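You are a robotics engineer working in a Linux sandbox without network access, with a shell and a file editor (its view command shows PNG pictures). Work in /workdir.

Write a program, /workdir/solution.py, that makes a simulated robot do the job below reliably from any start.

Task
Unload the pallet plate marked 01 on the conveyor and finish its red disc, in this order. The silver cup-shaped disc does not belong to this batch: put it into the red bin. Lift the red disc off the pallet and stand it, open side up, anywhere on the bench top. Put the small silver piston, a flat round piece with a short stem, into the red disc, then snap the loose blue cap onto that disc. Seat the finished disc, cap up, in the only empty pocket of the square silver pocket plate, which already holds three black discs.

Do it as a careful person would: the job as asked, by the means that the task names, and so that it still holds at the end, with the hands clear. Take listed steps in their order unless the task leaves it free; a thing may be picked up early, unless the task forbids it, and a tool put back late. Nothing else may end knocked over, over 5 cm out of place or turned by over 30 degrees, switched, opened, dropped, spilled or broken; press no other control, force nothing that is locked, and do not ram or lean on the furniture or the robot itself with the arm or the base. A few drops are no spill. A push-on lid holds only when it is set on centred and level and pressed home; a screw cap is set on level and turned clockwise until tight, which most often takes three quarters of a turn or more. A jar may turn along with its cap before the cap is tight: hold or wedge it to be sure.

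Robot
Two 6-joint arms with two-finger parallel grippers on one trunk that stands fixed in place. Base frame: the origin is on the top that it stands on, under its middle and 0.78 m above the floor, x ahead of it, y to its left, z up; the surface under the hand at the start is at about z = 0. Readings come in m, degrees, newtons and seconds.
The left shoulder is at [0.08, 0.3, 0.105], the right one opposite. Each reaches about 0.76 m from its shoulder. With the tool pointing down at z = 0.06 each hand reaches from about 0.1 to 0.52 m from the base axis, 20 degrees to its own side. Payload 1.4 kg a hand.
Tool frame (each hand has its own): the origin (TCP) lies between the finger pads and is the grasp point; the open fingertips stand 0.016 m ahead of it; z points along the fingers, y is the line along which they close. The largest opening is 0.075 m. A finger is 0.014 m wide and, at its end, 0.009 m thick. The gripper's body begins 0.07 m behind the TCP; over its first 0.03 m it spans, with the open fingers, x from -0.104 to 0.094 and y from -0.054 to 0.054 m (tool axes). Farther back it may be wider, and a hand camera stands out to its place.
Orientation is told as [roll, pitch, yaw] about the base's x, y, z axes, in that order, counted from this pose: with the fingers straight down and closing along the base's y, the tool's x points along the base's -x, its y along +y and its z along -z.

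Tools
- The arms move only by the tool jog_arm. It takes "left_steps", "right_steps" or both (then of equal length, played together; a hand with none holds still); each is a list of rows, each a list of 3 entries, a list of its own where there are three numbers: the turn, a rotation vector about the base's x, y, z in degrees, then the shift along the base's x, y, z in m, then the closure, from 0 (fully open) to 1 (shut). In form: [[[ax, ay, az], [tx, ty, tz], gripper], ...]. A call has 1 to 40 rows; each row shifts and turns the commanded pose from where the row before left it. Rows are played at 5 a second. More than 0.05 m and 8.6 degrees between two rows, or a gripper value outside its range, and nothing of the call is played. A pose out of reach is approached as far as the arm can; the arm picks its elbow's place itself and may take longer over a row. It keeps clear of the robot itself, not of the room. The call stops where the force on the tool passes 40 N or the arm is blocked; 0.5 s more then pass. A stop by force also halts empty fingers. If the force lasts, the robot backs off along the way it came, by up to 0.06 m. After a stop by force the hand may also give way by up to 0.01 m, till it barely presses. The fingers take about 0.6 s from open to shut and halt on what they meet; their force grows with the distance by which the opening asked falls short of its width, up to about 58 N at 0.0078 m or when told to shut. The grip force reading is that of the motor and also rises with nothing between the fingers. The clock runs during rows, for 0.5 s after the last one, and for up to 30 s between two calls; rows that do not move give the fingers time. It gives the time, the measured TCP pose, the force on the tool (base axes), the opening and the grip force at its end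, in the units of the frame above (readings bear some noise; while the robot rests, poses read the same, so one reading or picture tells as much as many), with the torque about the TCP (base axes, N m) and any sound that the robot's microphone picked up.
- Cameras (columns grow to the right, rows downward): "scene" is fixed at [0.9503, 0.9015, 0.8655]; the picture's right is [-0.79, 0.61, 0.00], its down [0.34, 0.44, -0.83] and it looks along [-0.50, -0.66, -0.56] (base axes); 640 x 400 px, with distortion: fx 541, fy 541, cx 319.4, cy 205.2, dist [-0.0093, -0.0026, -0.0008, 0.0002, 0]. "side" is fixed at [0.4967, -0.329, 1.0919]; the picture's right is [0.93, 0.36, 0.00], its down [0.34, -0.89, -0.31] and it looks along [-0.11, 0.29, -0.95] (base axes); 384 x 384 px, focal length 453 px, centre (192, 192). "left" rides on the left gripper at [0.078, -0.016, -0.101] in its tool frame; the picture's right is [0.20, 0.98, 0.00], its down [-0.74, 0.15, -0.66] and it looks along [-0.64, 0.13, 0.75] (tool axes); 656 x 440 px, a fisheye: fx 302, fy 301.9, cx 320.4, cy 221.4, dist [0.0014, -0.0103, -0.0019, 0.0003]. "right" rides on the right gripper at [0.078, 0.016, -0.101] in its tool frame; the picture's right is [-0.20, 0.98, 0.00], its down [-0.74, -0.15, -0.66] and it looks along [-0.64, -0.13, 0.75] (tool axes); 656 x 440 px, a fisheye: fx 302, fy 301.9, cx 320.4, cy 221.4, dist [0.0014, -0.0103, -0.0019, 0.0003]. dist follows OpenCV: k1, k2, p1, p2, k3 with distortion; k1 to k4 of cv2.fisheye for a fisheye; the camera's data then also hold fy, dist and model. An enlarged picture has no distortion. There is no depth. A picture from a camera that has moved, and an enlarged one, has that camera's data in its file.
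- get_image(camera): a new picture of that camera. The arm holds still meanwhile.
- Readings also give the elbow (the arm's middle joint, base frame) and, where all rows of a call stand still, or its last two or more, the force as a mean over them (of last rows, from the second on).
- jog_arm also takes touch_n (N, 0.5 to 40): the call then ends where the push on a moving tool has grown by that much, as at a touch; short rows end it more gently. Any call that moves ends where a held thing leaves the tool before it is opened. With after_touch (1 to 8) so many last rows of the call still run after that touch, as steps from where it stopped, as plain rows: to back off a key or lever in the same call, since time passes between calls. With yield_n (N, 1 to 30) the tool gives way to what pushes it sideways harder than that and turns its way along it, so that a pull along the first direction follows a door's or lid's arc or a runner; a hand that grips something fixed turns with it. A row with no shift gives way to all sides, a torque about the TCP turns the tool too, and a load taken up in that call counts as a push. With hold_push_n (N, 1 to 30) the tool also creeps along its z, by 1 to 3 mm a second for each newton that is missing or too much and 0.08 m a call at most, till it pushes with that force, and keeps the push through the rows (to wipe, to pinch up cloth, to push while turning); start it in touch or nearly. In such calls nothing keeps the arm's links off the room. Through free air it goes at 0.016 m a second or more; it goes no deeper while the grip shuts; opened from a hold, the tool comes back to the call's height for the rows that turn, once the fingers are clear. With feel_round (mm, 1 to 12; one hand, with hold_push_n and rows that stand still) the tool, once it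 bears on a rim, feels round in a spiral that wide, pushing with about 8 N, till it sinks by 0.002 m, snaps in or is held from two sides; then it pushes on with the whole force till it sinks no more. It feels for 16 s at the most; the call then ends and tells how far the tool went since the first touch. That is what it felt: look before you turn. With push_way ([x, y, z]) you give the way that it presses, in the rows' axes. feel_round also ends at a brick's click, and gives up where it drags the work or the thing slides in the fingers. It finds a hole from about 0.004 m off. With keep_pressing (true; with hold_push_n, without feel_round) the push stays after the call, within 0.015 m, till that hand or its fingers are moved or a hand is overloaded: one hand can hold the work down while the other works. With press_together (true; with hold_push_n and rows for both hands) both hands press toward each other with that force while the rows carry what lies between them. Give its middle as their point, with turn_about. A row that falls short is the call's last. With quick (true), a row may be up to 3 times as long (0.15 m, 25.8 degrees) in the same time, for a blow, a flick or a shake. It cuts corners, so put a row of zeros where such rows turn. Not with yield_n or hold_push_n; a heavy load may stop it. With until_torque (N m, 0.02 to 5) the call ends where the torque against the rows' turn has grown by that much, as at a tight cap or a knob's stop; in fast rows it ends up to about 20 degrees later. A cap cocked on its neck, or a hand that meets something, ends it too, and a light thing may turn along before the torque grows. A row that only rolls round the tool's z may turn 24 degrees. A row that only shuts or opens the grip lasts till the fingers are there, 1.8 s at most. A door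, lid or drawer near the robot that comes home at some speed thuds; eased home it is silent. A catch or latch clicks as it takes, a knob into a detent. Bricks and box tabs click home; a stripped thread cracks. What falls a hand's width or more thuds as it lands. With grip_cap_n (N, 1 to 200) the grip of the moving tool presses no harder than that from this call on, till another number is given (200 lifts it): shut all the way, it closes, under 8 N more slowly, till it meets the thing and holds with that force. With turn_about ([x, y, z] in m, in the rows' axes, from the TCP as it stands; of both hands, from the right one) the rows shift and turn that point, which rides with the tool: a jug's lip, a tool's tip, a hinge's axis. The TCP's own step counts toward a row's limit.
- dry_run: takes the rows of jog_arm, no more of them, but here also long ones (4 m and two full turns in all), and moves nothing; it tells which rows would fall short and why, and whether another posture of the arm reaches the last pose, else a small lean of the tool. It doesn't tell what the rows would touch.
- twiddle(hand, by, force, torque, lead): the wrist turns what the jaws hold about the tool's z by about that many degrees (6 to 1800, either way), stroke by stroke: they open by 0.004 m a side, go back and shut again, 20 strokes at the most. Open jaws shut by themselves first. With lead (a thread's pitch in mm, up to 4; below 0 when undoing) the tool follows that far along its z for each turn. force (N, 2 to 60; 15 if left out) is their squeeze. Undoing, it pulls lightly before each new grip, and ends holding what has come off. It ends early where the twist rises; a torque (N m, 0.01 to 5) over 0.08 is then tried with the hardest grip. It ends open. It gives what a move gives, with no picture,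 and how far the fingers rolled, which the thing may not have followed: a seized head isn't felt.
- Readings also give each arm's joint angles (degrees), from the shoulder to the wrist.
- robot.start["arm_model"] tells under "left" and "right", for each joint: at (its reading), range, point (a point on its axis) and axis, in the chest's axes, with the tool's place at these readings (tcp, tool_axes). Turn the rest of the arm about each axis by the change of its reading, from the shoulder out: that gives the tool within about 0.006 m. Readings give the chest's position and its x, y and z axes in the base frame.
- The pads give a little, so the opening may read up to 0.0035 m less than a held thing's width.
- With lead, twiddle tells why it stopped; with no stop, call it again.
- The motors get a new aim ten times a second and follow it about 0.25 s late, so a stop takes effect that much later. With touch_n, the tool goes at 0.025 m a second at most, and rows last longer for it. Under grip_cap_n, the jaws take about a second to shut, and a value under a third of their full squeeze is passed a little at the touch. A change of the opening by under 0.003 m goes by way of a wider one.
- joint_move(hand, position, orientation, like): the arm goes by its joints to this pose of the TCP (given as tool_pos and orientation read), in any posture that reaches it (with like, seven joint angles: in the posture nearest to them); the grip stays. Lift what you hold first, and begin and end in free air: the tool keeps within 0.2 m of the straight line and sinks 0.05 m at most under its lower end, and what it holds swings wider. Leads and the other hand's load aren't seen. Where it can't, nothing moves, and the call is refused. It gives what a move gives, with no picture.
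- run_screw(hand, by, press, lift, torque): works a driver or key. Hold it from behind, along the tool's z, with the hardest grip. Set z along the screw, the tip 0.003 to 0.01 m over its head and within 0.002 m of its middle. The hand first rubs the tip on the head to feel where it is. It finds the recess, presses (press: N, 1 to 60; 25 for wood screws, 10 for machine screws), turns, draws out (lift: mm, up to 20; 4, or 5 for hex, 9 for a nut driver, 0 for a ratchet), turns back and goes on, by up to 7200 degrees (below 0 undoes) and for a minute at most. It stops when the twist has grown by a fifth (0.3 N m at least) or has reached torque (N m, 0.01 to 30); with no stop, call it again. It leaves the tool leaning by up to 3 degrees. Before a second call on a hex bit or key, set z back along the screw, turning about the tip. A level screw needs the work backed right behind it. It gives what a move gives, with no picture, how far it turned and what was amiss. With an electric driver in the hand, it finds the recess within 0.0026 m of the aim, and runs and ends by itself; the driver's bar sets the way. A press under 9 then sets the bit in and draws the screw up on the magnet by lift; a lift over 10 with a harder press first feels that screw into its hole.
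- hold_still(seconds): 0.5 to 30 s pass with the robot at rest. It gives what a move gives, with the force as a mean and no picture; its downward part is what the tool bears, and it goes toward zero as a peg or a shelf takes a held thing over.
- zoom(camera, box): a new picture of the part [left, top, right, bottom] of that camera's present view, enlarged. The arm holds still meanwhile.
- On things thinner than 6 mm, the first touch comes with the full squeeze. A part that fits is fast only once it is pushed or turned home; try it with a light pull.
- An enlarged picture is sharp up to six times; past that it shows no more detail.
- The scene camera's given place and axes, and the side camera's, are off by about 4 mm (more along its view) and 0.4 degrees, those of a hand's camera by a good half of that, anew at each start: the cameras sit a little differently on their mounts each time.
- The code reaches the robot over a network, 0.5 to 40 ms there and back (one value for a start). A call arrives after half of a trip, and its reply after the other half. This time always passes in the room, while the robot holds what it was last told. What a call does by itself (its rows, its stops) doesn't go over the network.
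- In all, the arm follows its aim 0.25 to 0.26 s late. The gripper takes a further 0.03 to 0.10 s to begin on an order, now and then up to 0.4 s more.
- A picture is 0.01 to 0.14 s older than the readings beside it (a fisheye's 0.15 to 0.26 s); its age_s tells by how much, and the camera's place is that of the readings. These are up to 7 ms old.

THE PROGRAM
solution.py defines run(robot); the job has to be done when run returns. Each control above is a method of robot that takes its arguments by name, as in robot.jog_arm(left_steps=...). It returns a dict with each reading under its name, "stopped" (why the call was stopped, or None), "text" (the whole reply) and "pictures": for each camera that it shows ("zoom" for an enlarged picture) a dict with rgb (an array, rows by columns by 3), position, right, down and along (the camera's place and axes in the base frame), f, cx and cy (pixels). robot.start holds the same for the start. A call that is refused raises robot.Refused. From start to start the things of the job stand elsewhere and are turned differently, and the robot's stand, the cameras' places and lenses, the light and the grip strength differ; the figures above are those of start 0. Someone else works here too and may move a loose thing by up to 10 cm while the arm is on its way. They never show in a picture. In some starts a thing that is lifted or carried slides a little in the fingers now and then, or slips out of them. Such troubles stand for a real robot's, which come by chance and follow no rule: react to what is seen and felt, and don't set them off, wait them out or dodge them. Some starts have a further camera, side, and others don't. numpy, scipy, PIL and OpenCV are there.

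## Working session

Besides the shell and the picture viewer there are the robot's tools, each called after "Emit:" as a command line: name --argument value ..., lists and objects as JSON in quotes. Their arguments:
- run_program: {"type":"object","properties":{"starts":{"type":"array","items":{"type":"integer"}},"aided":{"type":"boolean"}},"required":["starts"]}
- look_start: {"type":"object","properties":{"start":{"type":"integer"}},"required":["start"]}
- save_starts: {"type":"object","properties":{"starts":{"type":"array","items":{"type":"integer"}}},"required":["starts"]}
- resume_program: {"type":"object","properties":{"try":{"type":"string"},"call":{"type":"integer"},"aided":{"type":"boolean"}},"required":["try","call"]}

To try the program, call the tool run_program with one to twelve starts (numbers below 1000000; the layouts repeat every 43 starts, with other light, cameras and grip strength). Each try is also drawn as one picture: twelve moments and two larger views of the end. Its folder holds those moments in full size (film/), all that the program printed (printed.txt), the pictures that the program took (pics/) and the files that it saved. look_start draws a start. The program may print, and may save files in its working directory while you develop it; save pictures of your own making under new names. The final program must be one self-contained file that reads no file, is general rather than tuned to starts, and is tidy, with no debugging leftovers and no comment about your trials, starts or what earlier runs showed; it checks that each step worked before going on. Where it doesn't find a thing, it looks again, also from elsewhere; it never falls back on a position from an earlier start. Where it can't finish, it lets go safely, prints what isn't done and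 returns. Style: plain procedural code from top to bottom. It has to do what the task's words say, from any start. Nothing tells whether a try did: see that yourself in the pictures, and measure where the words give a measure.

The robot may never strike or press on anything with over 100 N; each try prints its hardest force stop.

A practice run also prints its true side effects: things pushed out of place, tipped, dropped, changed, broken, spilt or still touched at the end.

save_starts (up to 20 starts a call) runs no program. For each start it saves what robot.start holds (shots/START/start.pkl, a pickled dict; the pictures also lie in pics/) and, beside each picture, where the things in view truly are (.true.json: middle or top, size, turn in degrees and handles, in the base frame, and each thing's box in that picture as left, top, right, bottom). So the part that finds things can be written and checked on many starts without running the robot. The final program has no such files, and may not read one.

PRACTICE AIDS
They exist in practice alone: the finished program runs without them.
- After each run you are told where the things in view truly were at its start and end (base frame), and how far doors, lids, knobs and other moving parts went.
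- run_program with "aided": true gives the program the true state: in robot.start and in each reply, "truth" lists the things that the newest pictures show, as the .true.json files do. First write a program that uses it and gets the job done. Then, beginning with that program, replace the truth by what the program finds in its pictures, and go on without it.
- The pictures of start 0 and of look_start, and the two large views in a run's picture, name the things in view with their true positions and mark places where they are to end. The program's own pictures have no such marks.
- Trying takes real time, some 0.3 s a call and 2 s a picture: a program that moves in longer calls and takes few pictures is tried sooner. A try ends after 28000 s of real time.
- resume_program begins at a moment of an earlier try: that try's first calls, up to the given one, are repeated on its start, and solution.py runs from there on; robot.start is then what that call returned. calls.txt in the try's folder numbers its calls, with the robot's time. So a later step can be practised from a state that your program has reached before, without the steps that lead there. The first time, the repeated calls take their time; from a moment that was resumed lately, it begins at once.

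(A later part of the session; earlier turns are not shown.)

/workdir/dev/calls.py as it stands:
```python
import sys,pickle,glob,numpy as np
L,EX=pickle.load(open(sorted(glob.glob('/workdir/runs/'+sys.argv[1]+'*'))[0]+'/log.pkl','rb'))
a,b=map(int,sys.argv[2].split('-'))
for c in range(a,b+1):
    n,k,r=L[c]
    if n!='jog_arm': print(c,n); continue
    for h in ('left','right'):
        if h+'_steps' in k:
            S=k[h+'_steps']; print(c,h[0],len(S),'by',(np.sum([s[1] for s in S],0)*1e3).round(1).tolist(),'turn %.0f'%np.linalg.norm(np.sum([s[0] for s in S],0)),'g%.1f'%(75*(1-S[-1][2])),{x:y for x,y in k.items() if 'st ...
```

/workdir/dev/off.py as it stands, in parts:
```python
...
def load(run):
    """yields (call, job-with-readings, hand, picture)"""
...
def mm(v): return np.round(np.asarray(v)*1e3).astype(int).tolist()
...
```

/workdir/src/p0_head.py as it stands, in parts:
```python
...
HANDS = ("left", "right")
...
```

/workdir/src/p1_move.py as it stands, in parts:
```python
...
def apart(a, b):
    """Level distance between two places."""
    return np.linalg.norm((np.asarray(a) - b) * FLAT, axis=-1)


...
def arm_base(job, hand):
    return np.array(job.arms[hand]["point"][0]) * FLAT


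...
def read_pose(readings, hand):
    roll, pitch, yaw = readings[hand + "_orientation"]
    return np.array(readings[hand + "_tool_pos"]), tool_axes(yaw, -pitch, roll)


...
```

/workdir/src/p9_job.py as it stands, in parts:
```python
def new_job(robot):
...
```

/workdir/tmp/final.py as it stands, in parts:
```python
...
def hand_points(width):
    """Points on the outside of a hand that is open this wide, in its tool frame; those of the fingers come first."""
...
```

Emit:
run_program --starts '[70,113,75,76,77,78,81,83]' --aided true

```text
start 70: the program ran to its end; ended at 284 s after 218 calls; force stops 0; side effects: none; picture: runs/046_start70/film.png
truly, at the start (base frame, m): disc middle [0.564, -0.365, 0.161], turned 0.0 degrees; rejects bin middle [0.186, -0.616, 0.025], turned -124.0 degrees; disc middle [0.564, -0.239, 0.161], turned 0.0 degrees; work bench top [0.225, 0.05, 0.0], turned 0.0 degrees; piston middle [0.221, -0.058, 0.008], turned 180.0 degrees; silver plate second pocket top [0.289, -0.227, 0.008], turned 0.0 degrees; pallet gate middle [0.471, 0.3, 0.135], slid to 0.0 (shut 0.0, open 0.024); destination switch middle [0.443, 0.203, 0.064], turned to -45.0 degrees (shut -45.0, open 45.0); main switch middle [0.496, 0.203, 0.064], turned to 90.0 degrees (shut 0.0, open 90.0); measure button middle [0.336, 0.41, 0.027], slid to -0.0 (shut 0.0, open 0.004); cap middle [0.192, -0.42, 0.004], turned 0.0 degrees; belt speed dial middle [0.441, 0.135, 0.064], turned to 0.0 degrees (shut -45.0, open 45.0); disc tray middle [0.265, 0.2, 0.008], turned 0.0 degrees; conveyor start button middle [0.432, 0.088, 0.06], slid to -0.0 (shut 0.0, open 0.004); conveyor stop button middle [0.432, 0.049, 0.06], slid to -0.0 (shut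 0.0, open 0.004); emergency stop middle [0.49, 0.049, 0.081], slid to 0.0 (shut 0.0, open 0.008)
truly, at the end (base frame, m): disc middle [0.183, -0.613, 0.016], turned -76.0 degrees; rejects bin middle [0.186, -0.616, 0.025], turned -124.0 degrees; disc middle [0.288, -0.228, 0.021], turned 3.0 degrees; work bench top [0.225, 0.05, 0.0], turned 0.0 degrees; piston middle [0.287, -0.228, 0.021], turned 153.0 degrees; silver plate second pocket top [0.289, -0.227, 0.008], turned 0.0 degrees; measure button middle [0.336, 0.41, 0.027], slid to -0.0 (shut 0.0, open 0.004); press ram middle [0.4, 0.6, 0.195], slid to 0.0 (shut 0.0, open 0.066); disc middle [0.289, -0.293, 0.019], turned 0.0 degrees; press lever middle [0.435, 0.555, 0.32], turned to -0.0 degrees (shut 0.0, open 90.0); disc middle [0.355, -0.293, 0.019], turned 0.0 degrees; cap middle [0.288, -0.228, 0.033], turned 94.0 degrees; pocket plate middle [0.322, -0.26, 0.008], turned 0.0 degrees; pallet gate middle [0.471, 0.3, 0.135], slid to 0.0 (shut 0.0, open 0.024); cap middle [0.355, -0.227, 0.031], turned 0.0 degrees; disc middle [0.355, -0.227, 0.019], turned 0.0 degrees
truly, parts that move: pallet gate slides from 0 (shut) to 24 (open) mm: 0 at the start, 0 to 0 on the way, 0 at the end; destination switch turns from -45 (shut) to 45 (open) degrees: -45 at the start, -45 to -45 on the way, -45 at the end; main switch turns from 0 (shut) to 90 (open) degrees: 90 at the start, 90 to 90 on the way, 90 at the end; measure button slides from 0 (shut) to 4 (open) mm: -0 at the start, -0 to -0 on the way, -0 at the end; belt speed dial turns from -45 (shut) to 45 (open) degrees: 0 at the start, 0 to 0 on the way, 0 at the end; conveyor start button slides from 0 (shut) to 4 (open) mm: -0 at the start, -0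 to -0 on the way, -0 at the end; conveyor stop button slides from 0 (shut) to 4 (open) mm: -0 at the start, -0 to -0 on the way, -0 at the end; emergency stop slides from 0 (shut) to 8 (open) mm: 0 at the start, 0 to 0 on the way, 0 at the end

start 113: the program ran to its end; ended at 309 s after 234 calls; force stops 0; side effects: none; picture: runs/046_start113/film.png
truly, at the start (base frame, m): disc middle [0.564, -0.365, 0.161], turned 0.0 degrees; rejects bin middle [0.186, -0.616, 0.025], turned -124.0 degrees; disc middle [0.564, -0.239, 0.161], turned 0.0 degrees; work bench top [0.225, 0.05, 0.0], turned 0.0 degrees; piston middle [0.221, -0.058, 0.008], turned 180.0 degrees; silver plate second pocket top [0.289, -0.227, 0.008], turned 0.0 degrees; pallet gate middle [0.471, 0.3, 0.135], slid to 0.0 (shut 0.0, open 0.024); destination switch middle [0.443, 0.203, 0.064], turned to -45.0 degrees (shut -45.0, open 45.0); main switch middle [0.496, 0.203, 0.064], turned to 90.0 degrees (shut 0.0, open 90.0); measure button middle [0.336, 0.41, 0.027], slid to -0.0 (shut 0.0, open 0.004); cap middle [0.192, -0.42, 0.004], turned 0.0 degrees; belt speed dial middle [0.441, 0.135, 0.064], turned to 0.0 degrees (shut -45.0, open 45.0); disc tray middle [0.265, 0.2, 0.008], turned 0.0 degrees; conveyor start button middle [0.432, 0.088, 0.06], slid to -0.0 (shut 0.0, open 0.004); conveyor stop button middle [0.432, 0.049, 0.06], slid to -0.0 (shut 0.0, open 0.004); emergency stop middle [0.49, 0.049, 0.081], slid to 0.0 (shut 0.0, open 0.008)
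truly, at the end (base frame, m): disc middle [0.193, -0.627, 0.016], turned -74.0 degrees; rejects bin middle [0.193, -0.616, 0.025], turned -124.0 degrees; disc middle [0.288, -0.227, 0.021], turned 5.0 degrees; work bench top [0.225, 0.05, 0.0], turned 0.0 degrees; piston middle [0.288, -0.228, 0.021], turned 156.0 degrees; silver plate second pocket top [0.289, -0.227, 0.008], turned 0.0 degrees; measure button middle [0.336, 0.41, 0.027], slid to -0.0 (shut 0.0, open 0.004); disc middle [0.289, -0.293, 0.019], turned 0.0 degrees; disc middle [0.355, -0.293, 0.019], turned 0.0 degrees; cap middle [0.288, -0.227, 0.033], turned 30.0 degrees; pocket plate middle [0.322, -0.26, 0.008], turned 0.0 degrees; pallet gate middle [0.471, 0.3, 0.135], slid to 0.0 (shut 0.0, open 0.024); cap middle [0.355, -0.227, 0.031], turned 0.0 degrees; disc middle [0.355, -0.227, 0.019], turned 0.0 degrees; disc tray middle [0.265, 0.2, 0.008], turned 0.0 degrees; destination switch middle [0.443, 0.203, 0.064], turned to -45.0 degrees (shut -45.0, open 45.0)
truly, parts that move: pallet gate slides from 0 (shut) to 24 (open) mm: 0 at the start, 0 to 0 on the way, 0 at the end; destination switch turns from -45 (shut) to 45 (open) degrees: -45 at the start, -45 to -45 on the way, -45 at the end; main switch turns from 0 (shut) to 90 (open) degrees: 90 at the start, 90 to 90 on the way, 90 at the end; measure button slides from 0 (shut) to 4 (open) mm: -0 at the start, -0 to -0 on the way, -0 at the end; belt speed dial turns from -45 (shut) to 45 (open) degrees: 0 at the start, 0 to 0 on the way, 0 at the end; conveyor start button slides from 0 (shut) to 4 (open) mm: -0 at the start, -0 to -0 on the way, -0 at the end; conveyor stop button slides from 0 (shut) to 4 (open) mm: -0 at the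 start, -0 to -0 on the way, -0 at the end; emergency stop slides from 0 (shut) to 8 (open) mm: 0 at the start, 0 to 0 on the way, 0 at the end

start 75: the program ran to its end; ended at 329 s after 225 calls; force stops 0; side effects: none; picture: runs/046_start75/film.png
truly, at the start (base frame, m): disc middle [0.564, -0.015, 0.161], turned 0.0 degrees; rejects bin middle [0.472, -0.187, 0.025], turned 12.0 degrees; disc middle [0.564, 0.111, 0.161], turned 0.0 degrees; work bench top [0.225, 0.4, 0.0], turned 0.0 degrees; piston middle [0.386, 0.242, 0.008], turned -141.0 degrees; silver plate second pocket top [0.517, 0.123, 0.008], turned 0.0 degrees; conveyor stop button middle [0.432, 0.399, 0.06], slid to -0.0 (shut 0.0, open 0.004); emergency stop middle [0.49, 0.399, 0.081], slid to 0.0 (shut 0.0, open 0.008); conveyor start button middle [0.432, 0.438, 0.06], slid to -0.0 (shut 0.0, open 0.004); belt speed dial middle [0.441, 0.485, 0.064], turned to 0.0 degrees (shut -45.0, open 45.0); parts scale middle [0.588, -0.35, 0.009], turned 0.0 degrees; cap middle [0.42, -0.07, 0.004], turned 0.0 degrees; destination switch middle [0.443, 0.553, 0.064], turned to -45.0 degrees (shut -45.0, open 45.0); cap middle [0.583, 0.123, 0.031], turned 0.0 degrees; disc middle [0.583, 0.123, 0.019], turned 0.0 degrees; main switch middle [0.496, 0.553, 0.064], turned to 90.0 degrees (shut 0.0, open 90.0)
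truly, at the end (base frame, m): disc middle [0.464, -0.185, 0.016], turned -13.0 degrees; rejects bin middle [0.472, -0.187, 0.025], turned 12.0 degrees; disc middle [0.517, 0.124, 0.021], turned -4.0 degrees; work bench top [0.225, 0.4, 0.0], turned 0.0 degrees; piston middle [0.518, 0.123, 0.021], turned -65.0 degrees; silver plate second pocket top [0.517, 0.123, 0.008], turned 0.0 degrees; disc tray middle [0.265, 0.55, 0.008], turned 0.0 degrees; conveyor start button middle [0.432, 0.438, 0.06], slid to -0.0 (shut 0.0, open 0.004); conveyor stop button middle [0.432, 0.399, 0.06], slid to -0.0 (shut 0.0, open 0.004); belt speed dial middle [0.441, 0.485, 0.064], turned to 0.0 degrees (shut -45.0, open 45.0); destination switch middle [0.443, 0.553, 0.064], turned to -45.0 degrees (shut -45.0, open 45.0); emergency stop middle [0.49, 0.399, 0.081], slid to 0.0 (shut 0.0, open 0.008); main switch middle [0.496, 0.553, 0.064], turned to 90.0 degrees (shut 0.0, open 90.0); pallet gate middle [0.471, 0.65, 0.135], slid to 0.0 (shut 0.0, open 0.024); parts scale middle [0.588, -0.35, 0.009], turned 0.0 degrees
truly, parts that move: conveyor stop button slides from 0 (shut) to 4 (open) mm: -0 at the start, -0 to -0 on the way, -0 at the end; emergency stop slides from 0 (shut) to 8 (open) mm: 0 at the start, 0 to 0 on the way, 0 at the end; conveyor start button slides from 0 (shut) to 4 (open) mm: -0 at the start, -0 to -0 on the way, -0 at the end; belt speed dial turns from -45 (shut) to 45 (open) degrees: 0 at the start, 0 to 0 on the way, 0 at the end; destination switch turns from -45 (shut) to 45 (open) degrees: -45 at the start, -45 to -45 on the way, -45 at the end; main switch turns from 0 (shut) to 90 (open) degrees: 90 at the start, 90 to 90 on the way, 90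 at the end; parts scale tare button slides from 0 (shut) to 2 (open) mm: -0 at the start, -0 to -0 on the way, -0 at the end; pallet gate slides from 0 (shut) to 24 (open) mm: 0 at the start, 0 to 0 on the way, 0 at the end

start 76: the program ran to its end; ended at 400 s after 271 calls; force stops 0; side effects: none; picture: runs/046_start76/film.png
truly, at the start (base frame, m): disc middle [0.564, -0.065, 0.161], turned 0.0 degrees; rejects bin middle [0.243, -0.428, 0.025], turned -59.0 degrees; disc middle [0.564, 0.061, 0.161], turned 0.0 degrees; work bench top [0.225, 0.35, 0.0], turned 0.0 degrees; piston middle [0.401, 0.016, 0.008], turned 140.0 degrees; silver plate second pocket top [0.347, -0.096, 0.008], turned 0.0 degrees; conveyor stop button middle [0.432, 0.349, 0.06], slid to -0.0 (shut 0.0, open 0.004); emergency stop middle [0.49, 0.349, 0.081], slid to 0.0 (shut 0.0, open 0.008); conveyor start button middle [0.432, 0.388, 0.06], slid to -0.0 (shut 0.0, open 0.004); belt speed dial middle [0.441, 0.435, 0.064], turned to 0.0 degrees (shut -45.0, open 45.0); disc middle [0.413, -0.162, 0.019], turned 0.0 degrees; disc middle [0.347, -0.162, 0.019], turned 0.0 degrees; cap middle [0.25, -0.289, 0.004], turned 0.0 degrees; pocket plate middle [0.38, -0.129, 0.008], turned 0.0 degrees; destination switch middle [0.443, 0.503, 0.064], turned to -45.0 degrees (shut -45.0, open 45.0); cap middle [0.413, -0.096, 0.031], turned 0.0 degrees
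truly, at the end (base frame, m): disc middle [0.216, -0.415, 0.016], turned -61.0 degrees; rejects bin middle [0.243, -0.428, 0.025], turned -59.0 degrees; disc middle [0.346, -0.097, 0.021], turned -4.0 degrees; work bench top [0.225, 0.35, 0.0], turned 0.0 degrees; piston middle [0.346, -0.097, 0.021], turned 132.0 degrees; silver plate second pocket top [0.347, -0.096, 0.008], turned 0.0 degrees; disc tray middle [0.265, 0.5, 0.008], turned 0.0 degrees; belt speed dial middle [0.441, 0.435, 0.064], turned to 0.0 degrees (shut -45.0, open 45.0); conveyor start button middle [0.432, 0.388, 0.06], slid to -0.0 (shut 0.0, open 0.004); destination switch middle [0.443, 0.503, 0.064], turned to -45.0 degrees (shut -45.0, open 45.0); conveyor stop button middle [0.432, 0.349, 0.06], slid to -0.0 (shut 0.0, open 0.004); pallet gate middle [0.471, 0.6, 0.135], slid to 0.0 (shut 0.0, open 0.024); emergency stop middle [0.49, 0.349, 0.081], slid to 0.0 (shut 0.0, open 0.008); main switch middle [0.496, 0.503, 0.064], turned to 90.0 degrees (shut 0.0, open 90.0); disc middle [0.347, -0.162, 0.019], turned 0.0 degrees; disc middle [0.413, -0.162, 0.019], turned 0.0 degrees
truly, parts that move: conveyor stop button slides from 0 (shut) to 4 (open) mm: -0 at the start, -0 to -0 on the way, -0 at the end; emergency stop slides from 0 (shut) to 8 (open) mm: 0 at the start, 0 to 0 on the way, 0 at the end; conveyor start button slides from 0 (shut) to 4 (open) mm: -0 at the start, -0 to -0 on the way, -0 at the end; belt speed dial turns from -45 (shut) to 45 (open) degrees: 0 at the start, 0 to 0 on the way, 0 at the end; destination switch turns from -45 (shut) to 45 (open) degrees: -45 at the start, -45 to -45 on the way, -45 at the end; main switch turns from 0 (shut) to 90 (open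) degrees: 90 at the start, 90 to 90 on the way, 90 at the end; pallet gate slides from 0 (shut) to 24 (open) mm: 0 at the start, 0 to 0 on the way, 0 at the end; measure button slides from 0 (shut) to 4 (open) mm: -0 at the start, -0 to -0 on the way, -0 at the end

start 77: the program ran to its end; ended at 286 s after 198 calls; force stops 0; side effects: none; picture: runs/046_start77/film.png
truly, at the start (base frame, m): disc middle [0.564, -0.065, 0.161], turned 0.0 degrees; rejects bin middle [0.259, -0.41, 0.025], turned -169.0 degrees; disc middle [0.564, 0.061, 0.161], turned 0.0 degrees; work bench top [0.225, 0.35, 0.0], turned 0.0 degrees; piston middle [0.309, 0.063, 0.008], turned 170.0 degrees; silver plate second pocket top [0.347, -0.11, 0.008], turned 0.0 degrees; conveyor stop button middle [0.432, 0.349, 0.06], slid to -0.0 (shut 0.0, open 0.004); emergency stop middle [0.49, 0.349, 0.081], slid to 0.0 (shut 0.0, open 0.008); conveyor start button middle [0.432, 0.388, 0.06], slid to -0.0 (shut 0.0, open 0.004); belt speed dial middle [0.441, 0.435, 0.064], turned to 0.0 degrees (shut -45.0, open 45.0); disc middle [0.413, -0.176, 0.019], turned 0.0 degrees; disc middle [0.347, -0.176, 0.019], turned 0.0 degrees; cap middle [0.25, -0.303, 0.004], turned 0.0 degrees; pocket plate middle [0.38, -0.143, 0.008], turned 0.0 degrees; cap middle [0.413, -0.11, 0.031], turned 0.0 degrees; destination switch middle [0.443, 0.503, 0.064], turned to -45.0 degrees (shut -45.0, open 45.0)
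truly, at the end (base frame, m): disc middle [0.247, -0.413, 0.016], turned 3.0 degrees; rejects bin middle [0.259, -0.41, 0.025], turned -169.0 degrees; disc middle [0.347, -0.111, 0.021], turned -8.0 degrees; work bench top [0.225, 0.35, 0.0], turned 0.0 degrees; piston middle [0.346, -0.111, 0.021], turned 142.0 degrees; silver plate second pocket top [0.347, -0.11, 0.008], turned 0.0 degrees; disc tray middle [0.265, 0.5, 0.008], turned 0.0 degrees; belt speed dial middle [0.441, 0.435, 0.064], turned to 0.0 degrees (shut -45.0, open 45.0); conveyor start button middle [0.432, 0.388, 0.06], slid to -0.0 (shut 0.0, open 0.004); destination switch middle [0.443, 0.503, 0.064], turned to -45.0 degrees (shut -45.0, open 45.0); conveyor stop button middle [0.432, 0.349, 0.06], slid to -0.0 (shut 0.0, open 0.004); pallet gate middle [0.471, 0.6, 0.135], slid to 0.0 (shut 0.0, open 0.024); emergency stop middle [0.49, 0.349, 0.081], slid to 0.0 (shut 0.0, open 0.008); main switch middle [0.496, 0.503, 0.064], turned to 90.0 degrees (shut 0.0, open 90.0); measure button middle [0.336, 0.71, 0.027], slid to -0.0 (shut 0.0, open 0.004); disc middle [0.347, -0.176, 0.019], turned 0.0 degrees
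truly, parts that move: conveyor stop button slides from 0 (shut) to 4 (open) mm: -0 at the start, -0 to -0 on the way, -0 at the end; emergency stop slides from 0 (shut) to 8 (open) mm: 0 at the start, 0 to 0 on the way, 0 at the end; conveyor start button slides from 0 (shut) to 4 (open) mm: -0 at the start, -0 to -0 on the way, -0 at the end; belt speed dial turns from -45 (shut) to 45 (open) degrees: 0 at the start, 0 to 0 on the way, 0 at the end; destination switch turns from -45 (shut) to 45 (open) degrees: -45 at the start, -45 to -45 on the way, -45 at the end; main switch turns from 0 (shut) to 90 (open) degrees: 90 at the start, 90 to 90 on the way, 90 at the end; pallet gate slides from 0 (shut) to 24 (open) mm: 0 at the start, 0 to 0 on the way, 0 at the end; measure button slides from 0 (shut) to 4 (open) mm: -0 at the start, -0 to -0 on the way, -0 at the end

start 78: the program ran to its end; ended at 272 s after 200 calls; force stops 0; side effects: none; picture: runs/046_start78/film.png
truly, at the start (base frame, m): disc middle [0.564, -0.165, 0.161], turned 0.0 degrees; rejects bin middle [0.327, -0.424, 0.025], turned -29.0 degrees; disc middle [0.564, -0.039, 0.161], turned 0.0 degrees; work bench top [0.225, 0.25, 0.0], turned 0.0 degrees; piston middle [0.173, 0.2, 0.008], turned 141.0 degrees; silver plate second pocket top [0.347, 0.014, 0.008], turned 0.0 degrees; conveyor start button middle [0.432, 0.288, 0.06], slid to -0.0 (shut 0.0, open 0.004); belt speed dial middle [0.441, 0.335, 0.064], turned to 0.0 degrees (shut -45.0, open 45.0); conveyor stop button middle [0.432, 0.249, 0.06], slid to -0.0 (shut 0.0, open 0.004); emergency stop middle [0.49, 0.249, 0.081], slid to 0.0 (shut 0.0, open 0.008); destination switch middle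 [0.443, 0.403, 0.064], turned to -45.0 degrees (shut -45.0, open 45.0); main switch middle [0.496, 0.403, 0.064], turned to 90.0 degrees (shut 0.0, open 90.0); disc tray middle [0.265, 0.4, 0.008], turned 0.0 degrees; pallet gate middle [0.471, 0.5, 0.135], slid to 0.0 (shut 0.0, open 0.024); cap middle [0.25, -0.179, 0.004], turned 0.0 degrees; disc middle [0.413, -0.052, 0.019], turned 0.0 degrees
truly, at the end (base frame, m): disc middle [0.319, -0.418, 0.016], turned -41.0 degrees; rejects bin middle [0.327, -0.424, 0.025], turned -30.0 degrees; disc middle [0.346, 0.013, 0.021], turned 25.0 degrees; work bench top [0.225, 0.25, 0.0], turned 0.0 degrees; piston middle [0.345, 0.012, 0.021], turned 115.0 degrees; silver plate second pocket top [0.347, 0.014, 0.008], turned 0.0 degrees; disc tray middle [0.265, 0.4, 0.008], turned 0.0 degrees; destination switch middle [0.443, 0.403, 0.064], turned to -45.0 degrees (shut -45.0, open 45.0); measure button middle [0.336, 0.61, 0.027], slid to -0.0 (shut 0.0, open 0.004); pallet gate middle [0.471, 0.5, 0.135], slid to 0.0 (shut 0.0, open 0.024); belt speed dial middle [0.441, 0.335, 0.064], turned to 0.0 degrees (shut -45.0, open 45.0); conveyor start button middle [0.432, 0.288, 0.06], slid to -0.0 (shut 0.0, open 0.004); main switch middle [0.496, 0.403, 0.064], turned to 90.0 degrees (shut 0.0, open 90.0); conveyor stop button middle [0.432, 0.249, 0.06], slid to -0.0 (shut 0.0, open 0.004); emergency stop middle [0.49, 0.249, 0.081], slid to 0.0 (shut 0.0, open 0.008); press lever middle [0.435, 0.755, 0.32], turned to -0.0 degrees (shut 0.0, open 90.0)
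truly, parts that move: conveyor start button slides from 0 (shut) to 4 (open) mm: -0 at the start, -0 to -0 on the way, -0 at the end; belt speed dial turns from -45 (shut) to 45 (open) degrees: 0 at the start, 0 to 0 on the way, 0 at the end; conveyor stop button slides from 0 (shut) to 4 (open) mm: -0 at the start, -0 to -0 on the way, -0 at the end; emergency stop slides from 0 (shut) to 8 (open) mm: 0 at the start, 0 to 0 on the way, 0 at the end; destination switch turns from -45 (shut) to 45 (open) degrees: -45 at the start, -45 to -45 on the way, -45 at the end; main switch turns from 0 (shut) to 90 (open) degrees: 90 at the start, 90 to 90 on the way, 90 at the end; pallet gate slides from 0 (shut) to 24 (open) mm: 0 at the start, 0 to 0 on the way, 0 at the end; measure button slides from 0 (shut) to 4 (open) mm: -0 at the start, -0 to -0 on the way, -0 at the end

start 81: the program ran to its end; ended at 268 s after 193 calls; force stops 0; side effects: none; picture: runs/046_start81/film.png
truly, at the start (base frame, m): disc middle [0.564, -0.115, 0.161], turned 0.0 degrees; rejects bin middle [0.456, -0.079, 0.025], turned 122.0 degrees; disc middle [0.564, 0.011, 0.161], turned 0.0 degrees; work bench top [0.225, 0.3, 0.0], turned 0.0 degrees; piston middle [0.238, 0.316, 0.008], turned 145.0 degrees; silver plate second pocket top [0.347, 0.166, 0.008], turned 0.0 degrees; conveyor stop button middle [0.432, 0.299, 0.06], slid to -0.0 (shut 0.0, open 0.004); conveyor start button middle [0.432, 0.338, 0.06], slid to -0.0 (shut 0.0, open 0.004); emergency stop middle [0.49, 0.299, 0.081], slid to 0.0 (shut 0.0, open 0.008); belt speed dial middle [0.441, 0.385, 0.064], turned to 0.0 degrees (shut -45.0, open 45.0); cap middle [0.413, 0.166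, 0.031], turned 0.0 degrees; disc middle [0.413, 0.166, 0.019], turned 0.0 degrees; destination switch middle [0.443, 0.453, 0.064], turned to -45.0 degrees (shut -45.0, open 45.0); main switch middle [0.496, 0.453, 0.064], turned to 90.0 degrees (shut 0.0, open 90.0); pocket plate middle [0.38, 0.133, 0.008], turned 0.0 degrees; disc middle [0.413, 0.1, 0.019], turned 0.0 degrees
truly, at the end (base frame, m): disc middle [0.444, -0.076, 0.016], turned -20.0 degrees; rejects bin middle [0.456, -0.079, 0.025], turned 122.0 degrees; disc middle [0.346, 0.166, 0.021], turned 41.0 degrees; work bench top [0.225, 0.3, 0.0], turned 0.0 degrees; piston middle [0.345, 0.166, 0.021], turned 103.0 degrees; silver plate second pocket top [0.347, 0.166, 0.008], turned 0.0 degrees; disc tray middle [0.265, 0.45, 0.008], turned 0.0 degrees; destination switch middle [0.443, 0.453, 0.064], turned to -45.0 degrees (shut -45.0, open 45.0); belt speed dial middle [0.441, 0.385, 0.064], turned to 0.0 degrees (shut -45.0, open 45.0); conveyor start button middle [0.432, 0.338, 0.06], slid to -0.0 (shut 0.0, open 0.004); pallet gate middle [0.471, 0.55, 0.135], slid to 0.0 (shut 0.0, open 0.024); conveyor stop button middle [0.432, 0.299, 0.06], slid to -0.0 (shut 0.0, open 0.004); measure button middle [0.336, 0.66, 0.027], slid to -0.0 (shut 0.0, open 0.004); main switch middle [0.496, 0.453, 0.064], turned to 90.0 degrees (shut 0.0, open 90.0); emergency stop middle [0.49, 0.299, 0.081], slid to 0.0 (shut 0.0, open 0.008); cap middle [0.346, 0.166, 0.033], turned 34.0 degrees
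truly, parts that move: conveyor stop button slides from 0 (shut) to 4 (open) mm: -0 at the start, -0 to -0 on the way, -0 at the end; conveyor start button slides from 0 (shut) to 4 (open) mm: -0 at the start, -0 to -0 on the way, -0 at the end; emergency stop slides from 0 (shut) to 8 (open) mm: 0 at the start, 0 to 0 on the way, 0 at the end; belt speed dial turns from -45 (shut) to 45 (open) degrees: 0 at the start, 0 to 0 on the way, 0 at the end; destination switch turns from -45 (shut) to 45 (open) degrees: -45 at the start, -45 to -45 on the way, -45 at the end; main switch turns from 0 (shut) to 90 (open) degrees: 90 at the start, 90 to 90 on the way, 90 at the end; pallet gate slides from 0 (shut) to 24 (open) mm: 0 at the start, 0 to 0 on the way, 0 at the end; measure button slides from 0 (shut) to 4 (open) mm: -0 at the start, -0 to -0 on the way, -0 at the end

start 83: the program ran to its end; ended at 274 s after 202 calls; force stops 0; side effects: none; picture: runs/046_start83/film.png
truly, at the start (base frame, m): disc middle [0.564, -0.065, 0.161], turned 0.0 degrees; rejects bin middle [0.399, -0.284, 0.025], turned -162.0 degrees; disc middle [0.564, 0.061, 0.161], turned 0.0 degrees; work bench top [0.225, 0.35, 0.0], turned 0.0 degrees; piston middle [0.246, 0.009, 0.008], turned 116.0 degrees; silver plate second pocket top [0.347, 0.026, 0.008], turned 0.0 degrees; conveyor stop button middle [0.432, 0.349, 0.06], slid to -0.0 (shut 0.0, open 0.004); emergency stop middle [0.49, 0.349, 0.081], slid to 0.0 (shut 0.0, open 0.008); conveyor start button middle [0.432, 0.388, 0.06], slid to -0.0 (shut 0.0, open 0.004); belt speed dial middle [0.441, 0.435, 0.064], turned to 0.0 degrees (shut -45.0, open 45.0); destination switch middle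 [0.443, 0.503, 0.064], turned to -45.0 degrees (shut -45.0, open 45.0); cap middle [0.25, -0.167, 0.004], turned 0.0 degrees; main switch middle [0.496, 0.503, 0.064], turned to 90.0 degrees (shut 0.0, open 90.0); parts scale middle [0.588, -0.4, 0.009], turned 0.0 degrees; disc tray middle [0.265, 0.5, 0.008], turned 0.0 degrees; disc middle [0.413, -0.04, 0.019], turned 0.0 degrees
truly, at the end (base frame, m): disc middle [0.385, -0.284, 0.016], turned -21.0 degrees; rejects bin middle [0.399, -0.284, 0.025], turned -161.0 degrees; disc middle [0.347, 0.027, 0.021], turned 12.0 degrees; work bench top [0.225, 0.35, 0.0], turned 0.0 degrees; piston middle [0.347, 0.027, 0.021], turned 61.0 degrees; silver plate second pocket top [0.347, 0.026, 0.008], turned 0.0 degrees; disc tray middle [0.265, 0.5, 0.008], turned 0.0 degrees; belt speed dial middle [0.441, 0.435, 0.064], turned to 0.0 degrees (shut -45.0, open 45.0); conveyor start button middle [0.432, 0.388, 0.06], slid to -0.0 (shut 0.0, open 0.004); destination switch middle [0.443, 0.503, 0.064], turned to -45.0 degrees (shut -45.0, open 45.0); conveyor stop button middle [0.432, 0.349, 0.06], slid to -0.0 (shut 0.0, open 0.004); pallet gate middle [0.471, 0.6, 0.135], slid to 0.0 (shut 0.0, open 0.024); emergency stop middle [0.49, 0.349, 0.081], slid to 0.0 (shut 0.0, open 0.008); main switch middle [0.496, 0.503, 0.064], turned to 90.0 degrees (shut 0.0, open 90.0); parts scale middle [0.588, -0.4, 0.009], turned 0.0 degrees; parts scale tare button middle [0.64, -0.462, 0.019], slid to -0.0 (shut 0.0, open 0.002)
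truly, parts that move: conveyor stop button slides from 0 (shut) to 4 (open) mm: -0 at the start, -0 to -0 on the way, -0 at the end; emergency stop slides from 0 (shut) to 8 (open) mm: 0 at the start, 0 to 0 on the way, 0 at the end; conveyor start button slides from 0 (shut) to 4 (open) mm: -0 at the start, -0 to -0 on the way, -0 at the end; belt speed dial turns from -45 (shut) to 45 (open) degrees: 0 at the start, 0 to 0 on the way, 0 at the end; destination switch turns from -45 (shut) to 45 (open) degrees: -45 at the start, -45 to -45 on the way, -45 at the end; main switch turns from 0 (shut) to 90 (open) degrees: 90 at the start, 90 to 90 on the way, 90 at the end; pallet gate slides from 0 (shut) to 24 (open) mm: 0 at the start, 0 to 0 on the way, 0 at the end; measure button slides from 0 (shut) to 4 (open) mm: -0 at the start, -0 to -0 on the way, -0 at the end
```

```bash
cd /workdir; python dev/sum.py 046 | cut -c1-600; cat runs/046_*/printed.txt | head; grep -h among runs/046_*/out.txt | awk '{printf "%s ", $3}'
```

```text
046_start113 19:reach 23:reach 33:DISCARD 66:STAND down 89:INSERT 99:BUMP-piston 101:INSERT tip7 146:SNAP 148:risk1.6 cap6.4F pressT 196:SEAT pk[-0.4,-1.1,4.4]4.077 | 234 calls 434s
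046_start70 18:reach 22:reach 31:DISCARD 61:STAND down 86:INSERT tip9 135:SNAP blk cap6.4T 181:SEAT pk[-1.0,-1.1,4.6]4.202 | 218 calls 412s
046_start75 11:DISCARD 43:STAND down 67:INSERT tip5 tip7 135:SNAP cap7.0F pressT 186:SEAT pk[-0.6,-1.6,3.0]4.058 | 225 calls 423s
046_start76 10:DISCARD 41:STAND down 65:INSERT 72:risk0.9 down tip8 153:SNAP 156:risk1.0 down 188:INSERT 193:SNAP cap6.8F pressT 234:SEAT pk[0.3,-0.7,3.3]4.5 | 271 calls 511s
046_start77 11:DISCARD 48:STAND down 73:INSERT tip8 120:SNAP blk cap5.1F pressT 162:SEAT pk[3.5,2.4,0.5]4.5 | 198 calls 384s
046_start78 15:DISCARD 45:STAND down 68:INSERT tip7 118:SNAP cap5.2F pressT 163:SEAT pk[-0.7,-1.3,4.3]4.464 | 200 calls 378s
046_start81 12:DISCARD 43:STAND down 69:INSERT tip8 118:SNAP cap5.1T 156:SEAT pk[-0.3,-1.3,3.7]4.441 | 193 calls 360s
046_start83 11:DISCARD 43:STAND down 68:STAND 73:INSERT tip8 123:SNAP cap4.7F pressT 162:SEAT pk[0.2,1.0,4.8]4.5 | 202 calls 381s
0.101 0.089 0.522 0.132 0.152 0.096 0.504 0.061 0.14 0.069 0.451 0.574 0.039 0.123 0.071 0.275 0.446 0.112 0.251 0.51 0.174 0.545 0.135 0.537 0.081 0.044 0.396 0.115 
```

```bash
cd /workdir; sed -n '/^153 =====/,/^200/p' runs/046_start76/out.txt | grep -v "      ->" | cut -c1-190 | tail -22; echo;  sed -n '/^43 =====/,/^73 ====/p' runs/046_start83/out.txt | grep -v "      ->" | cut -c1-190 | tail -8; echo; sed -n '/===== discard/,/===== stand/p' runs/046_start113/out.txt | grep -v "      ->" | cut -c1-190 | tail -8; python dev/calls.py 046_start113 59-65
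```

```text
175 confirm right red disc [240.4, 27.3, -0.2] [(-0.02, [248.0, 31.0, 0.0])]
176    fit r red disc 0.933 [251.2, 36.4, 3.9] ax [-0.3, -2.5] d [3.1, 5.7, 3.9] err [2, 8, 4] 0
176 inside 0.944 -0.765 0.067
176    TRUE [('disc', [0.216, -0.415, 0.016], 0), ('disc', [0.249, 0.028, 0.013], 0), ('piston', [0.249, 0.028, 0.013], 0)]
177 spot [196.0, -64.0, 0.0]
180 spot [196.0, -64.0, 0.0]
182    fit r held cap 1.0 [196.5, -64.1, 85.6] ax [0.8, 0.8] d [-0.5, -0.3, -1.7] err [2, 3, 1] 1
184       # stopped in row 17 (right hand): the force on the tool changed by as much as was asked; the commanded pose now lies on the row's line, as far along as the tool got
184 set down [195.5, -63.9, 0.0]
187    fit r cap 1.0 [196.2, -64.4, 0.9] ax [1.3, 0.1] d [0.2, -0.4, 0.9] err [1, 4, 1] 0
188 ===== insert_piston
189 plan right 15 [0] 0.076 0.076 
191 confirm right red disc [250.3, 31.4, 0.8] [(0.31, [264.0, 48.0, -32.0])]
192    fit r red disc 0.955 [251.5, 33.7, 0.1] ax [-0.7, -1.3] d [-12.7, -14.5, 32.5] err [3, 6, 0] 0
193 plan right 15 [0] 0.076 0.076 
193 inside 1.041 0.865 0.102
193    TRUE [('disc', [0.216, -0.415, 0.016], 0), ('disc', [0.249, 0.028, 0.013], 0), ('piston', [0.249, 0.028, 0.013], 0)]
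193 ===== snap_cap
195 plan right 15 [0, 0] 0.131 0.055 
197 confirm right cap [198.1, -64.1, 0.4] [(0.99, [198.0, -67.0, 0.0])]
198    fit r cap 0.974 [198.1, -66.6, 0.1] ax [1.0, 0.4] d [-0.2, 0.3, -0.0] err [3, 1, 0] 0
200 plan right 15 [45, 0] 0.311 0.235 

65 set down [147.7, -60.5, 52.2]
68    fit r red disc 0.0 [159.0, -10.8, 2.1] ax [0.0, 0.0] d [-1.0, 17.2, 2.1] err [-30, 60, 2] 0
68 ===== stand_red_disc
69 plan right 20 [0] 0.106 0.076 
71 confirm right red disc [160.0, -28.0, 0.0] [(0.82, [179.0, -64.0, -5.0])]
72    fit r red disc 0.962 [175.7, -65.8, 0.4] ax [0.6, -0.7] d [-3.6, -2.2, 5.5] err [-13, 5, 0] 0
73 plan right 15 [0] 0.052 0.052 
73 ===== insert_piston

50 gripped silver disc 0.038 [10.0, 0.0, 25.9]
53 plan right 15 [0] 0.091 0.091 
55 confirm right bin [166.8, -516.7, 0.0] [(0.47, [194.0, -652.0, 0.0])]
56 plan right 10 [-15] 0.529 0.499 
59 confirm right bin [194.2, -651.8, 0.0] [(0.9, [186.0, -620.0, 0.0])]
62 confirm right bin [190.0, -635.8, 0.0] [(0.93, [188.0, -618.0, 0.0])]
63       # stopped in row 12 (right hand): the force on the tool changed by as much as was asked; the commanded pose now lies on the row's line, as far along as the tool got
66 ===== stand_red_disc
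59 get_image
60 r 2 by [-4.0, 15.9, 16.8] turn 0 g0.0 {} [194.6, -631.0, 105.6] [1.4, -8.9, -84.1] F [1.8, -3.3, -0.7] w38.5 25.8 
61 r 3 by [-0.8, 1.9, -17.0] turn 0 g0.0 {} [193.3, -626.9, 88.3] [1.3, -8.4, -84.1] F [-0.7, -1.2, -0.8] w38.5 25.1 
62 get_image
63 r 13 by [0.1, -0.2, -46.0] turn 0 g0.0 {'touch_n': 6} [195.5, -627.3, 52.5] [1.7, -8.9, -84.3] F [-0.8, 1.7, 1.4] w38.5 25.8 stopped in row 12 
64 r 5 by [0.0, 0.0, 0.0] turn 0 g48.0 {} [195.3, -627.6, 52.8] [2.0, -9.0, -84.4] F [-0.1, -0.2, -0.5] w48.4 0.0 
65 r 7 by [-0.1, 0.2, 35.0] turn 0 g48.0 {} [195.9, -627.6, 85.5] [1.7, -8.8, -84.3] F [-0.3, -2.6, 0.2] w48.4 0.0 
```

```bash
cd /workdir; sed -n '/^43 =====/,/^73 ====/p' runs/046_start83/out.txt | grep -v "      ->" | cut -c1-250 | tail -16 | head -10; python dev/calls.py 046_start83 56-68; grep -h "set down" runs/04*/out.txt | awk -F'[][,]' '{printf "%s(%s,%s) ", $4,$2,$3}'
```

```text
53 gripped red disc 0.039 [14.9, 0.0, 22.3]
56 spot [160.0, -28.0, 0.0]
59 spot [160.0, -28.0, 0.0]
61    fit r held red disc 0.627 [138.7, -85.2, 82.8] ax [-2.4, -3.2] d [0.8, 2.5, 1.5] err [-12, 5, 1] 1
62       # stopped in row 6 (right hand): the force on the tool changed by as much as was asked (hand on the robot's body); the commanded pose now lies on the row's line, as far along as the tool got
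63       # stopped in row 3 (right hand): the force on the tool changed by as much as was asked (hand on the robot's body); the commanded pose now lies on the row's line, as far along as the tool got
64       # stopped in row 4 (right hand): the force on the tool changed by as much as was asked (hand on the robot's body); the commanded pose now lies on the row's line, as far along as the tool got
65       # stopped in row 2 (right hand): the force on the tool changed by as much as was asked (hand on the robot's body); the commanded pose now lies on the row's line, as far along as the tool got
65 set down [147.7, -60.5, 52.2]
68    fit r red disc 0.0 [159.0, -10.8, 2.1] ax [0.0, 0.0] d [-1.0, 17.2, 2.1] err [-30, 60, 2] 0
56 dry_run
57 r 18 by [-363.5, -115.4, -99.4] turn 33 g0.0 {} [143.5, -84.4, 119.0] [-2.5, -58.8, 71.4] F [0.4, 0.3, 0.7] w38.8 20.5 
58 get_image
59 dry_run
60 r 2 by [-0.2, -0.2, -1.1] turn 0 g0.0 {} [143.0, -83.9, 118.3] [-2.5, -58.4, 71.6] F [1.6, -1.4, -1.4] w38.8 20.4 
61 zoom
62 r 11 by [21.2, 56.1, -68.6] turn 0 g0.0 {'touch_n': 14} [151.9, -61.8, 89.6] [-2.7, -58.1, 71.9] F [0.0, 1.3, 1.0] w38.8 20.9 stopped in row 6 (
63 r 28 by [0.1, 0.2, -26.1] turn 0 g0.0 {'touch_n': 6} [152.2, -61.2, 89.7] [-2.7, -58.3, 71.9] F [-1.1, 0.5, 7.7] w38.8 20.5 stopped in row 3 (
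64 r 28 by [-0.2, -0.4, -26.2] turn 0 g0.0 {'touch_n': 8} [151.7, -61.1, 90.0] [-2.4, -58.3, 71.8] F [-0.8, -1.8, 3.4] w38.8 20.8 stopped in row 4 (
65 r 28 by [0.3, -0.5, -26.5] turn 0 g0.0 {'touch_n': 10} [151.8, -61.0, 90.1] [-2.4, -58.4, 71.8] F [-1.1, -2.2, 3.9] w38.7 26.4 stopped in row 2 (
66 r 5 by [0.0, 0.0, 0.0] turn 0 g56.0 {} [151.8, -61.1, 90.1] [-2.5, -58.4, 71.9] F [-0.4, 0.1, 8.5] w55.7 0.1 
67 r 7 by [-0.1, -0.3, 35.0] turn 0 g56.0 {} [152.2, -59.1, 123.7] [-2.6, -59.1, 72.1] F [0.3, -1.4, -1.5] w55.7 0.1 
68 zoom
 2.7(280.5, 3.0)  7.9(316.5, -94.0)  0.4(293.6, 3.6)  1.5(306.8, 28.0)  1.2(232.7, 11.0)  0.3(281.0, 2.4)  -0.6(207.6, 64.4)  2.8(279.1, 0.5)  7.5(209.4, -71.5)  -1.8(278.0, -1.9)  0.4(355.5, 312.7)  2.2(161.5, -91.8)  2.4(280.6, 1.2)  3.9(209.5, 95.3)  3.3(283.6, 5.9)  6.3(208.8, -70.1)  -0.5(239.3, -43.0)  -0.5(247.8, 50.0)  0.6(279.1, -9.3)  0.0(196.4, -8.8)  3.4(278.5, -0.7)  3.8(192.9, 85.2)  2.3(276.5, -0.7)  8.7(186.2, -19.8)  3.5(280.4, 2.2)  -1.1(204.7, -73.6)  2.1(162.0, 0.8)  3.9(285.7, 9.2)  1.9(201.4, 44.0)  3.7(250.2, 12.7)  2.6(279.5, 1.4)  4.3(216.6, 114.4)  2.6(279.3, 0.3)  6.2(209.9, -70.4)  1.8(208.3, 63.2)  1.5(221.6, -29.2)  0.8(414.0, -193.7)  0.7(265.3, 34.4)  4.2(226.0, -99.0)  2.6(218.0, 4.5)  -1.1(345.4, -98.1)  2.5(275.1, 5.6)  2.3(243.0, -0.3)  -1.9(239.0, 115.0)  4.9(288.1, 11.2)  0.6(315.0, 11.7)  4.2(233.6, -49.9)  2.0(314.6, -8.1)  0.3(277.8, -5.4)  1.3(182.7, 30.7)  -0.7(229.2, 17.0)  -0.2(238.7, 31.2)  0.7(271.6, -84.2)  0.6(161.0, 53.4)  2.9(235.6, -48.3)  -1.8(276.0, -3.2)  -1.1(233.4, 13.5)  1.8(314.0, -10.3)  1.6(349.3, -46.8)  1.7(275.9, -5.1)  -0.1(257.7, 21.8)  2.5(167.5, -63.9)  0.0(195.5, -63.9)  2.1(253.2, -26.1)  2.4(227.6, -2.3)  5.5(231.5, 138.5)  52.2(147.7, -60.5) 
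```

```bash
cd /workdir; ls runs/046_start83/film/; python - <<'E'
import pickle,cv2,glob
st=pickle.load(open('/workdir/shots/0/start.pkl','rb')); print(st['arm_model']['right']['point'])
import numpy as np
f=sorted(glob.glob('/workdir/runs/046_start83/film/*'))
a=cv2.imread(f[3]); b=cv2.imread(f[4]); print(a.shape)
cv2.imwrite('/workdir/tmp/a.png',np.hstack([a,b]))
E
```

```text
00_0s.png
01_18s.png
02_38s.png
03_56s.png
04_75s.png
05_94s.png
06_119s.png
07_141s.png
08_168s.png
09_198s.png
10_235s.png
11_274s.png
[[0.06, -0.3, -0.0409], [0.08, -0.2999, 0.0], [0.08, -0.2999, 0.0], [0.1909, -0.2995, 0.2396], [0.4417, -0.2987, 0.2665], [0.4816, -0.2986, 0.1927], [0.4423, -0.2986, 0.1572]]
(400, 640, 3)
```

View /workdir/tmp/a.png

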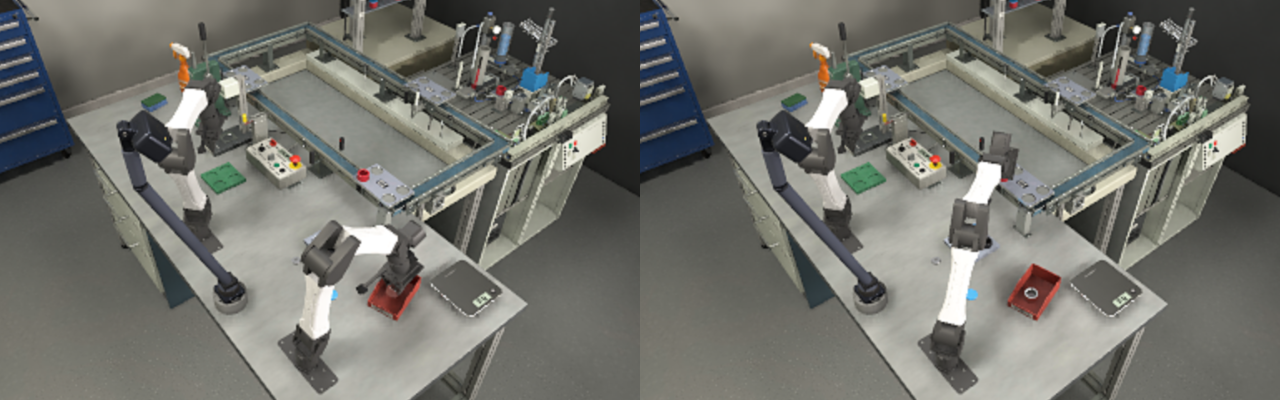

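```bash
cd /workdir; cat > tmp/t4.py <<'E'
exec(open('dev/off.py').read())
import re
rows=[]
for run in sorted(glob.glob('runs/04[3-6]_*')):
    L=pickle.load(open(run+'/log.pkl','rb'))[0]
    st=pickle.load(open(f"/workdir/shots/0/start.pkl",'rb')); job=new_job(SimpleNamespace(start=st))
    for c,(n,k,r) in enumerate(L):
        if n!='jog_arm': continue
        for h in HANDS:
            if h+'_steps' not in k: continue
            p,a=read_pose(r,h); P=p+hand_points(r[h+'_gripper_width'])@a.T
            d=np.maximum(apart(P,arm_base(job,h)),P[:,2]-.11); i=d.argmin()
            rows.append((d.min(),run[5:],c,h,mm(P[i]),mm(hand_points(0)[i]),"body" in (r['stopped'] or '') or 'own' in r['text']))
rows.sort(); seen=set()
for r in rows[:400]:
    if (r[1],r[2]//10) in seen: continue
    seen.add((r[1],r[2]//10)); print(round(r[0]*1e3),*r[1:])
    if len(seen)>14: break
E
python tmp/t4.py; grep -h "robot's body\|itself" runs/0[34]*/out.txt | cut -c1-150 | sort | uniq -c | sort -rn | head
```

```text
57 043_start57 46 right [117, -306, 161] [104, -34, -110] False
57 044_start60 85 right [114, -282, 129] [104, -34, -110] False
59 043_start57 50 right [119, -307, 148] [104, -34, -110] False
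64 046_start81 79 left [124, 306, 147] [104, 0, -110] False
64 046_start81 87 left [124, 306, 157] [104, 0, -110] False
65 046_start113 164 right [90, -357, 151] [104, 34, -110] False
65 044_start63 130 right [83, -239, 134] [104, 0, -110] False
66 046_start113 158 right [90, -358, 119] [104, 34, -110] False
66 044_start63 140 right [82, -238, 141] [104, 0, -110] False
70 046_start70 217 right [126, -277, 158] [104, 0, -110] False
73 044_start63 40 right [133, -303, 175] [104, 0, -110] False
74 044_start57 43 right [127, -270, 183] [104, -34, -110] False
76 043_start57 91 left [134, 281, 184] [104, -34, -110] False
77 046_start76 41 right [124, -342, 172] [104, 0, -110] False
79 044_start57 89 left [120, 249, 162] [104, 0, -110] False
      1 98       # left hand would fall short: row 8, 9, 10 (row 8: the arm would meet the robot's body; short by 0.004 m and 0.0 degrees; no clear posture re
      1 96       # left hand would fall short: row 10, 11, 12 (row 10: the arm would meet the robot's body; short by 0.011 m and 0.0 degrees; no clear posture
      1 94       # left hand would fall short: row 10, 11, 12 (row 10: the arm would meet the robot's body; short by 0.016 m and 0.0 degrees; no clear posture
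      1 90       # left hand would fall short: row 9, 10 (row 9: the arm would meet the robot's body; short by 0.003 m and 0.0 degrees; no clear posture reach
      1 89       # left hand would fall short: row 3, 4, 5, 6, 7, 8, 9 (row 3: the arm would meet the robot's body; short by 0.002 m and 12.0 degrees; another
      1 88       # right hand would fall short: row 12 (row 12: the arm would meet the robot's body; short by 0.039 m and 0.0 degrees; no clear posture reache
      1 87       # left hand would fall short: row 3 (row 3: the arm would meet the robot's body; short by 0.032 m and 0.0 degrees; no clear posture reaches t
      1 86       # left hand would fall short: row 9, 10, 11 (row 9: the arm would meet the robot's body; short by 0.013 m and 0.0 degrees; no clear posture r
      1 85       # left hand would fall short: row 4 (row 4: the arm would meet the robot's body; short by 0.023 m and 0.0 degrees; no clear posture reaches t
      1 84       # right hand would fall short: row 12 (row 12: the arm would meet the robot's body; short by 0.039 m and 0.0 degrees; no clear posture reache
```

```bash
cd /workdir; cp solution.py tmp/keep_solution.py; sed -n 60,68p runs/046_start83/calls.txt | cut -c1-150; cat > solution.py <<'E'
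import numpy as np
def run(robot):
    print(robot.start['text'][:900])
    p=robot.get_image(camera='scene')['pictures']['scene']
    q=np.array([0.11,-0.18,0.09])-p['position']
    u=p['cx']+p['f']*(q@p['right'])/(q@p['along']); v=p['cy']+p['f']*(q@p['down'])/(q@p['along'])
    robot.zoom(camera='scene',box=[int(u-80),int(v-60),int(u+80),int(v+60)])
E
```

```text
60 84.6 s jog_arm
61 84.6 s zoom
62 88.6 s jog_arm
63 89.8 s jog_arm
64 91.1 s jog_arm
65 92.0 s jog_arm
66 93.7 s jog_arm
67 95.7 s jog_arm
68 95.7 s zoom
```

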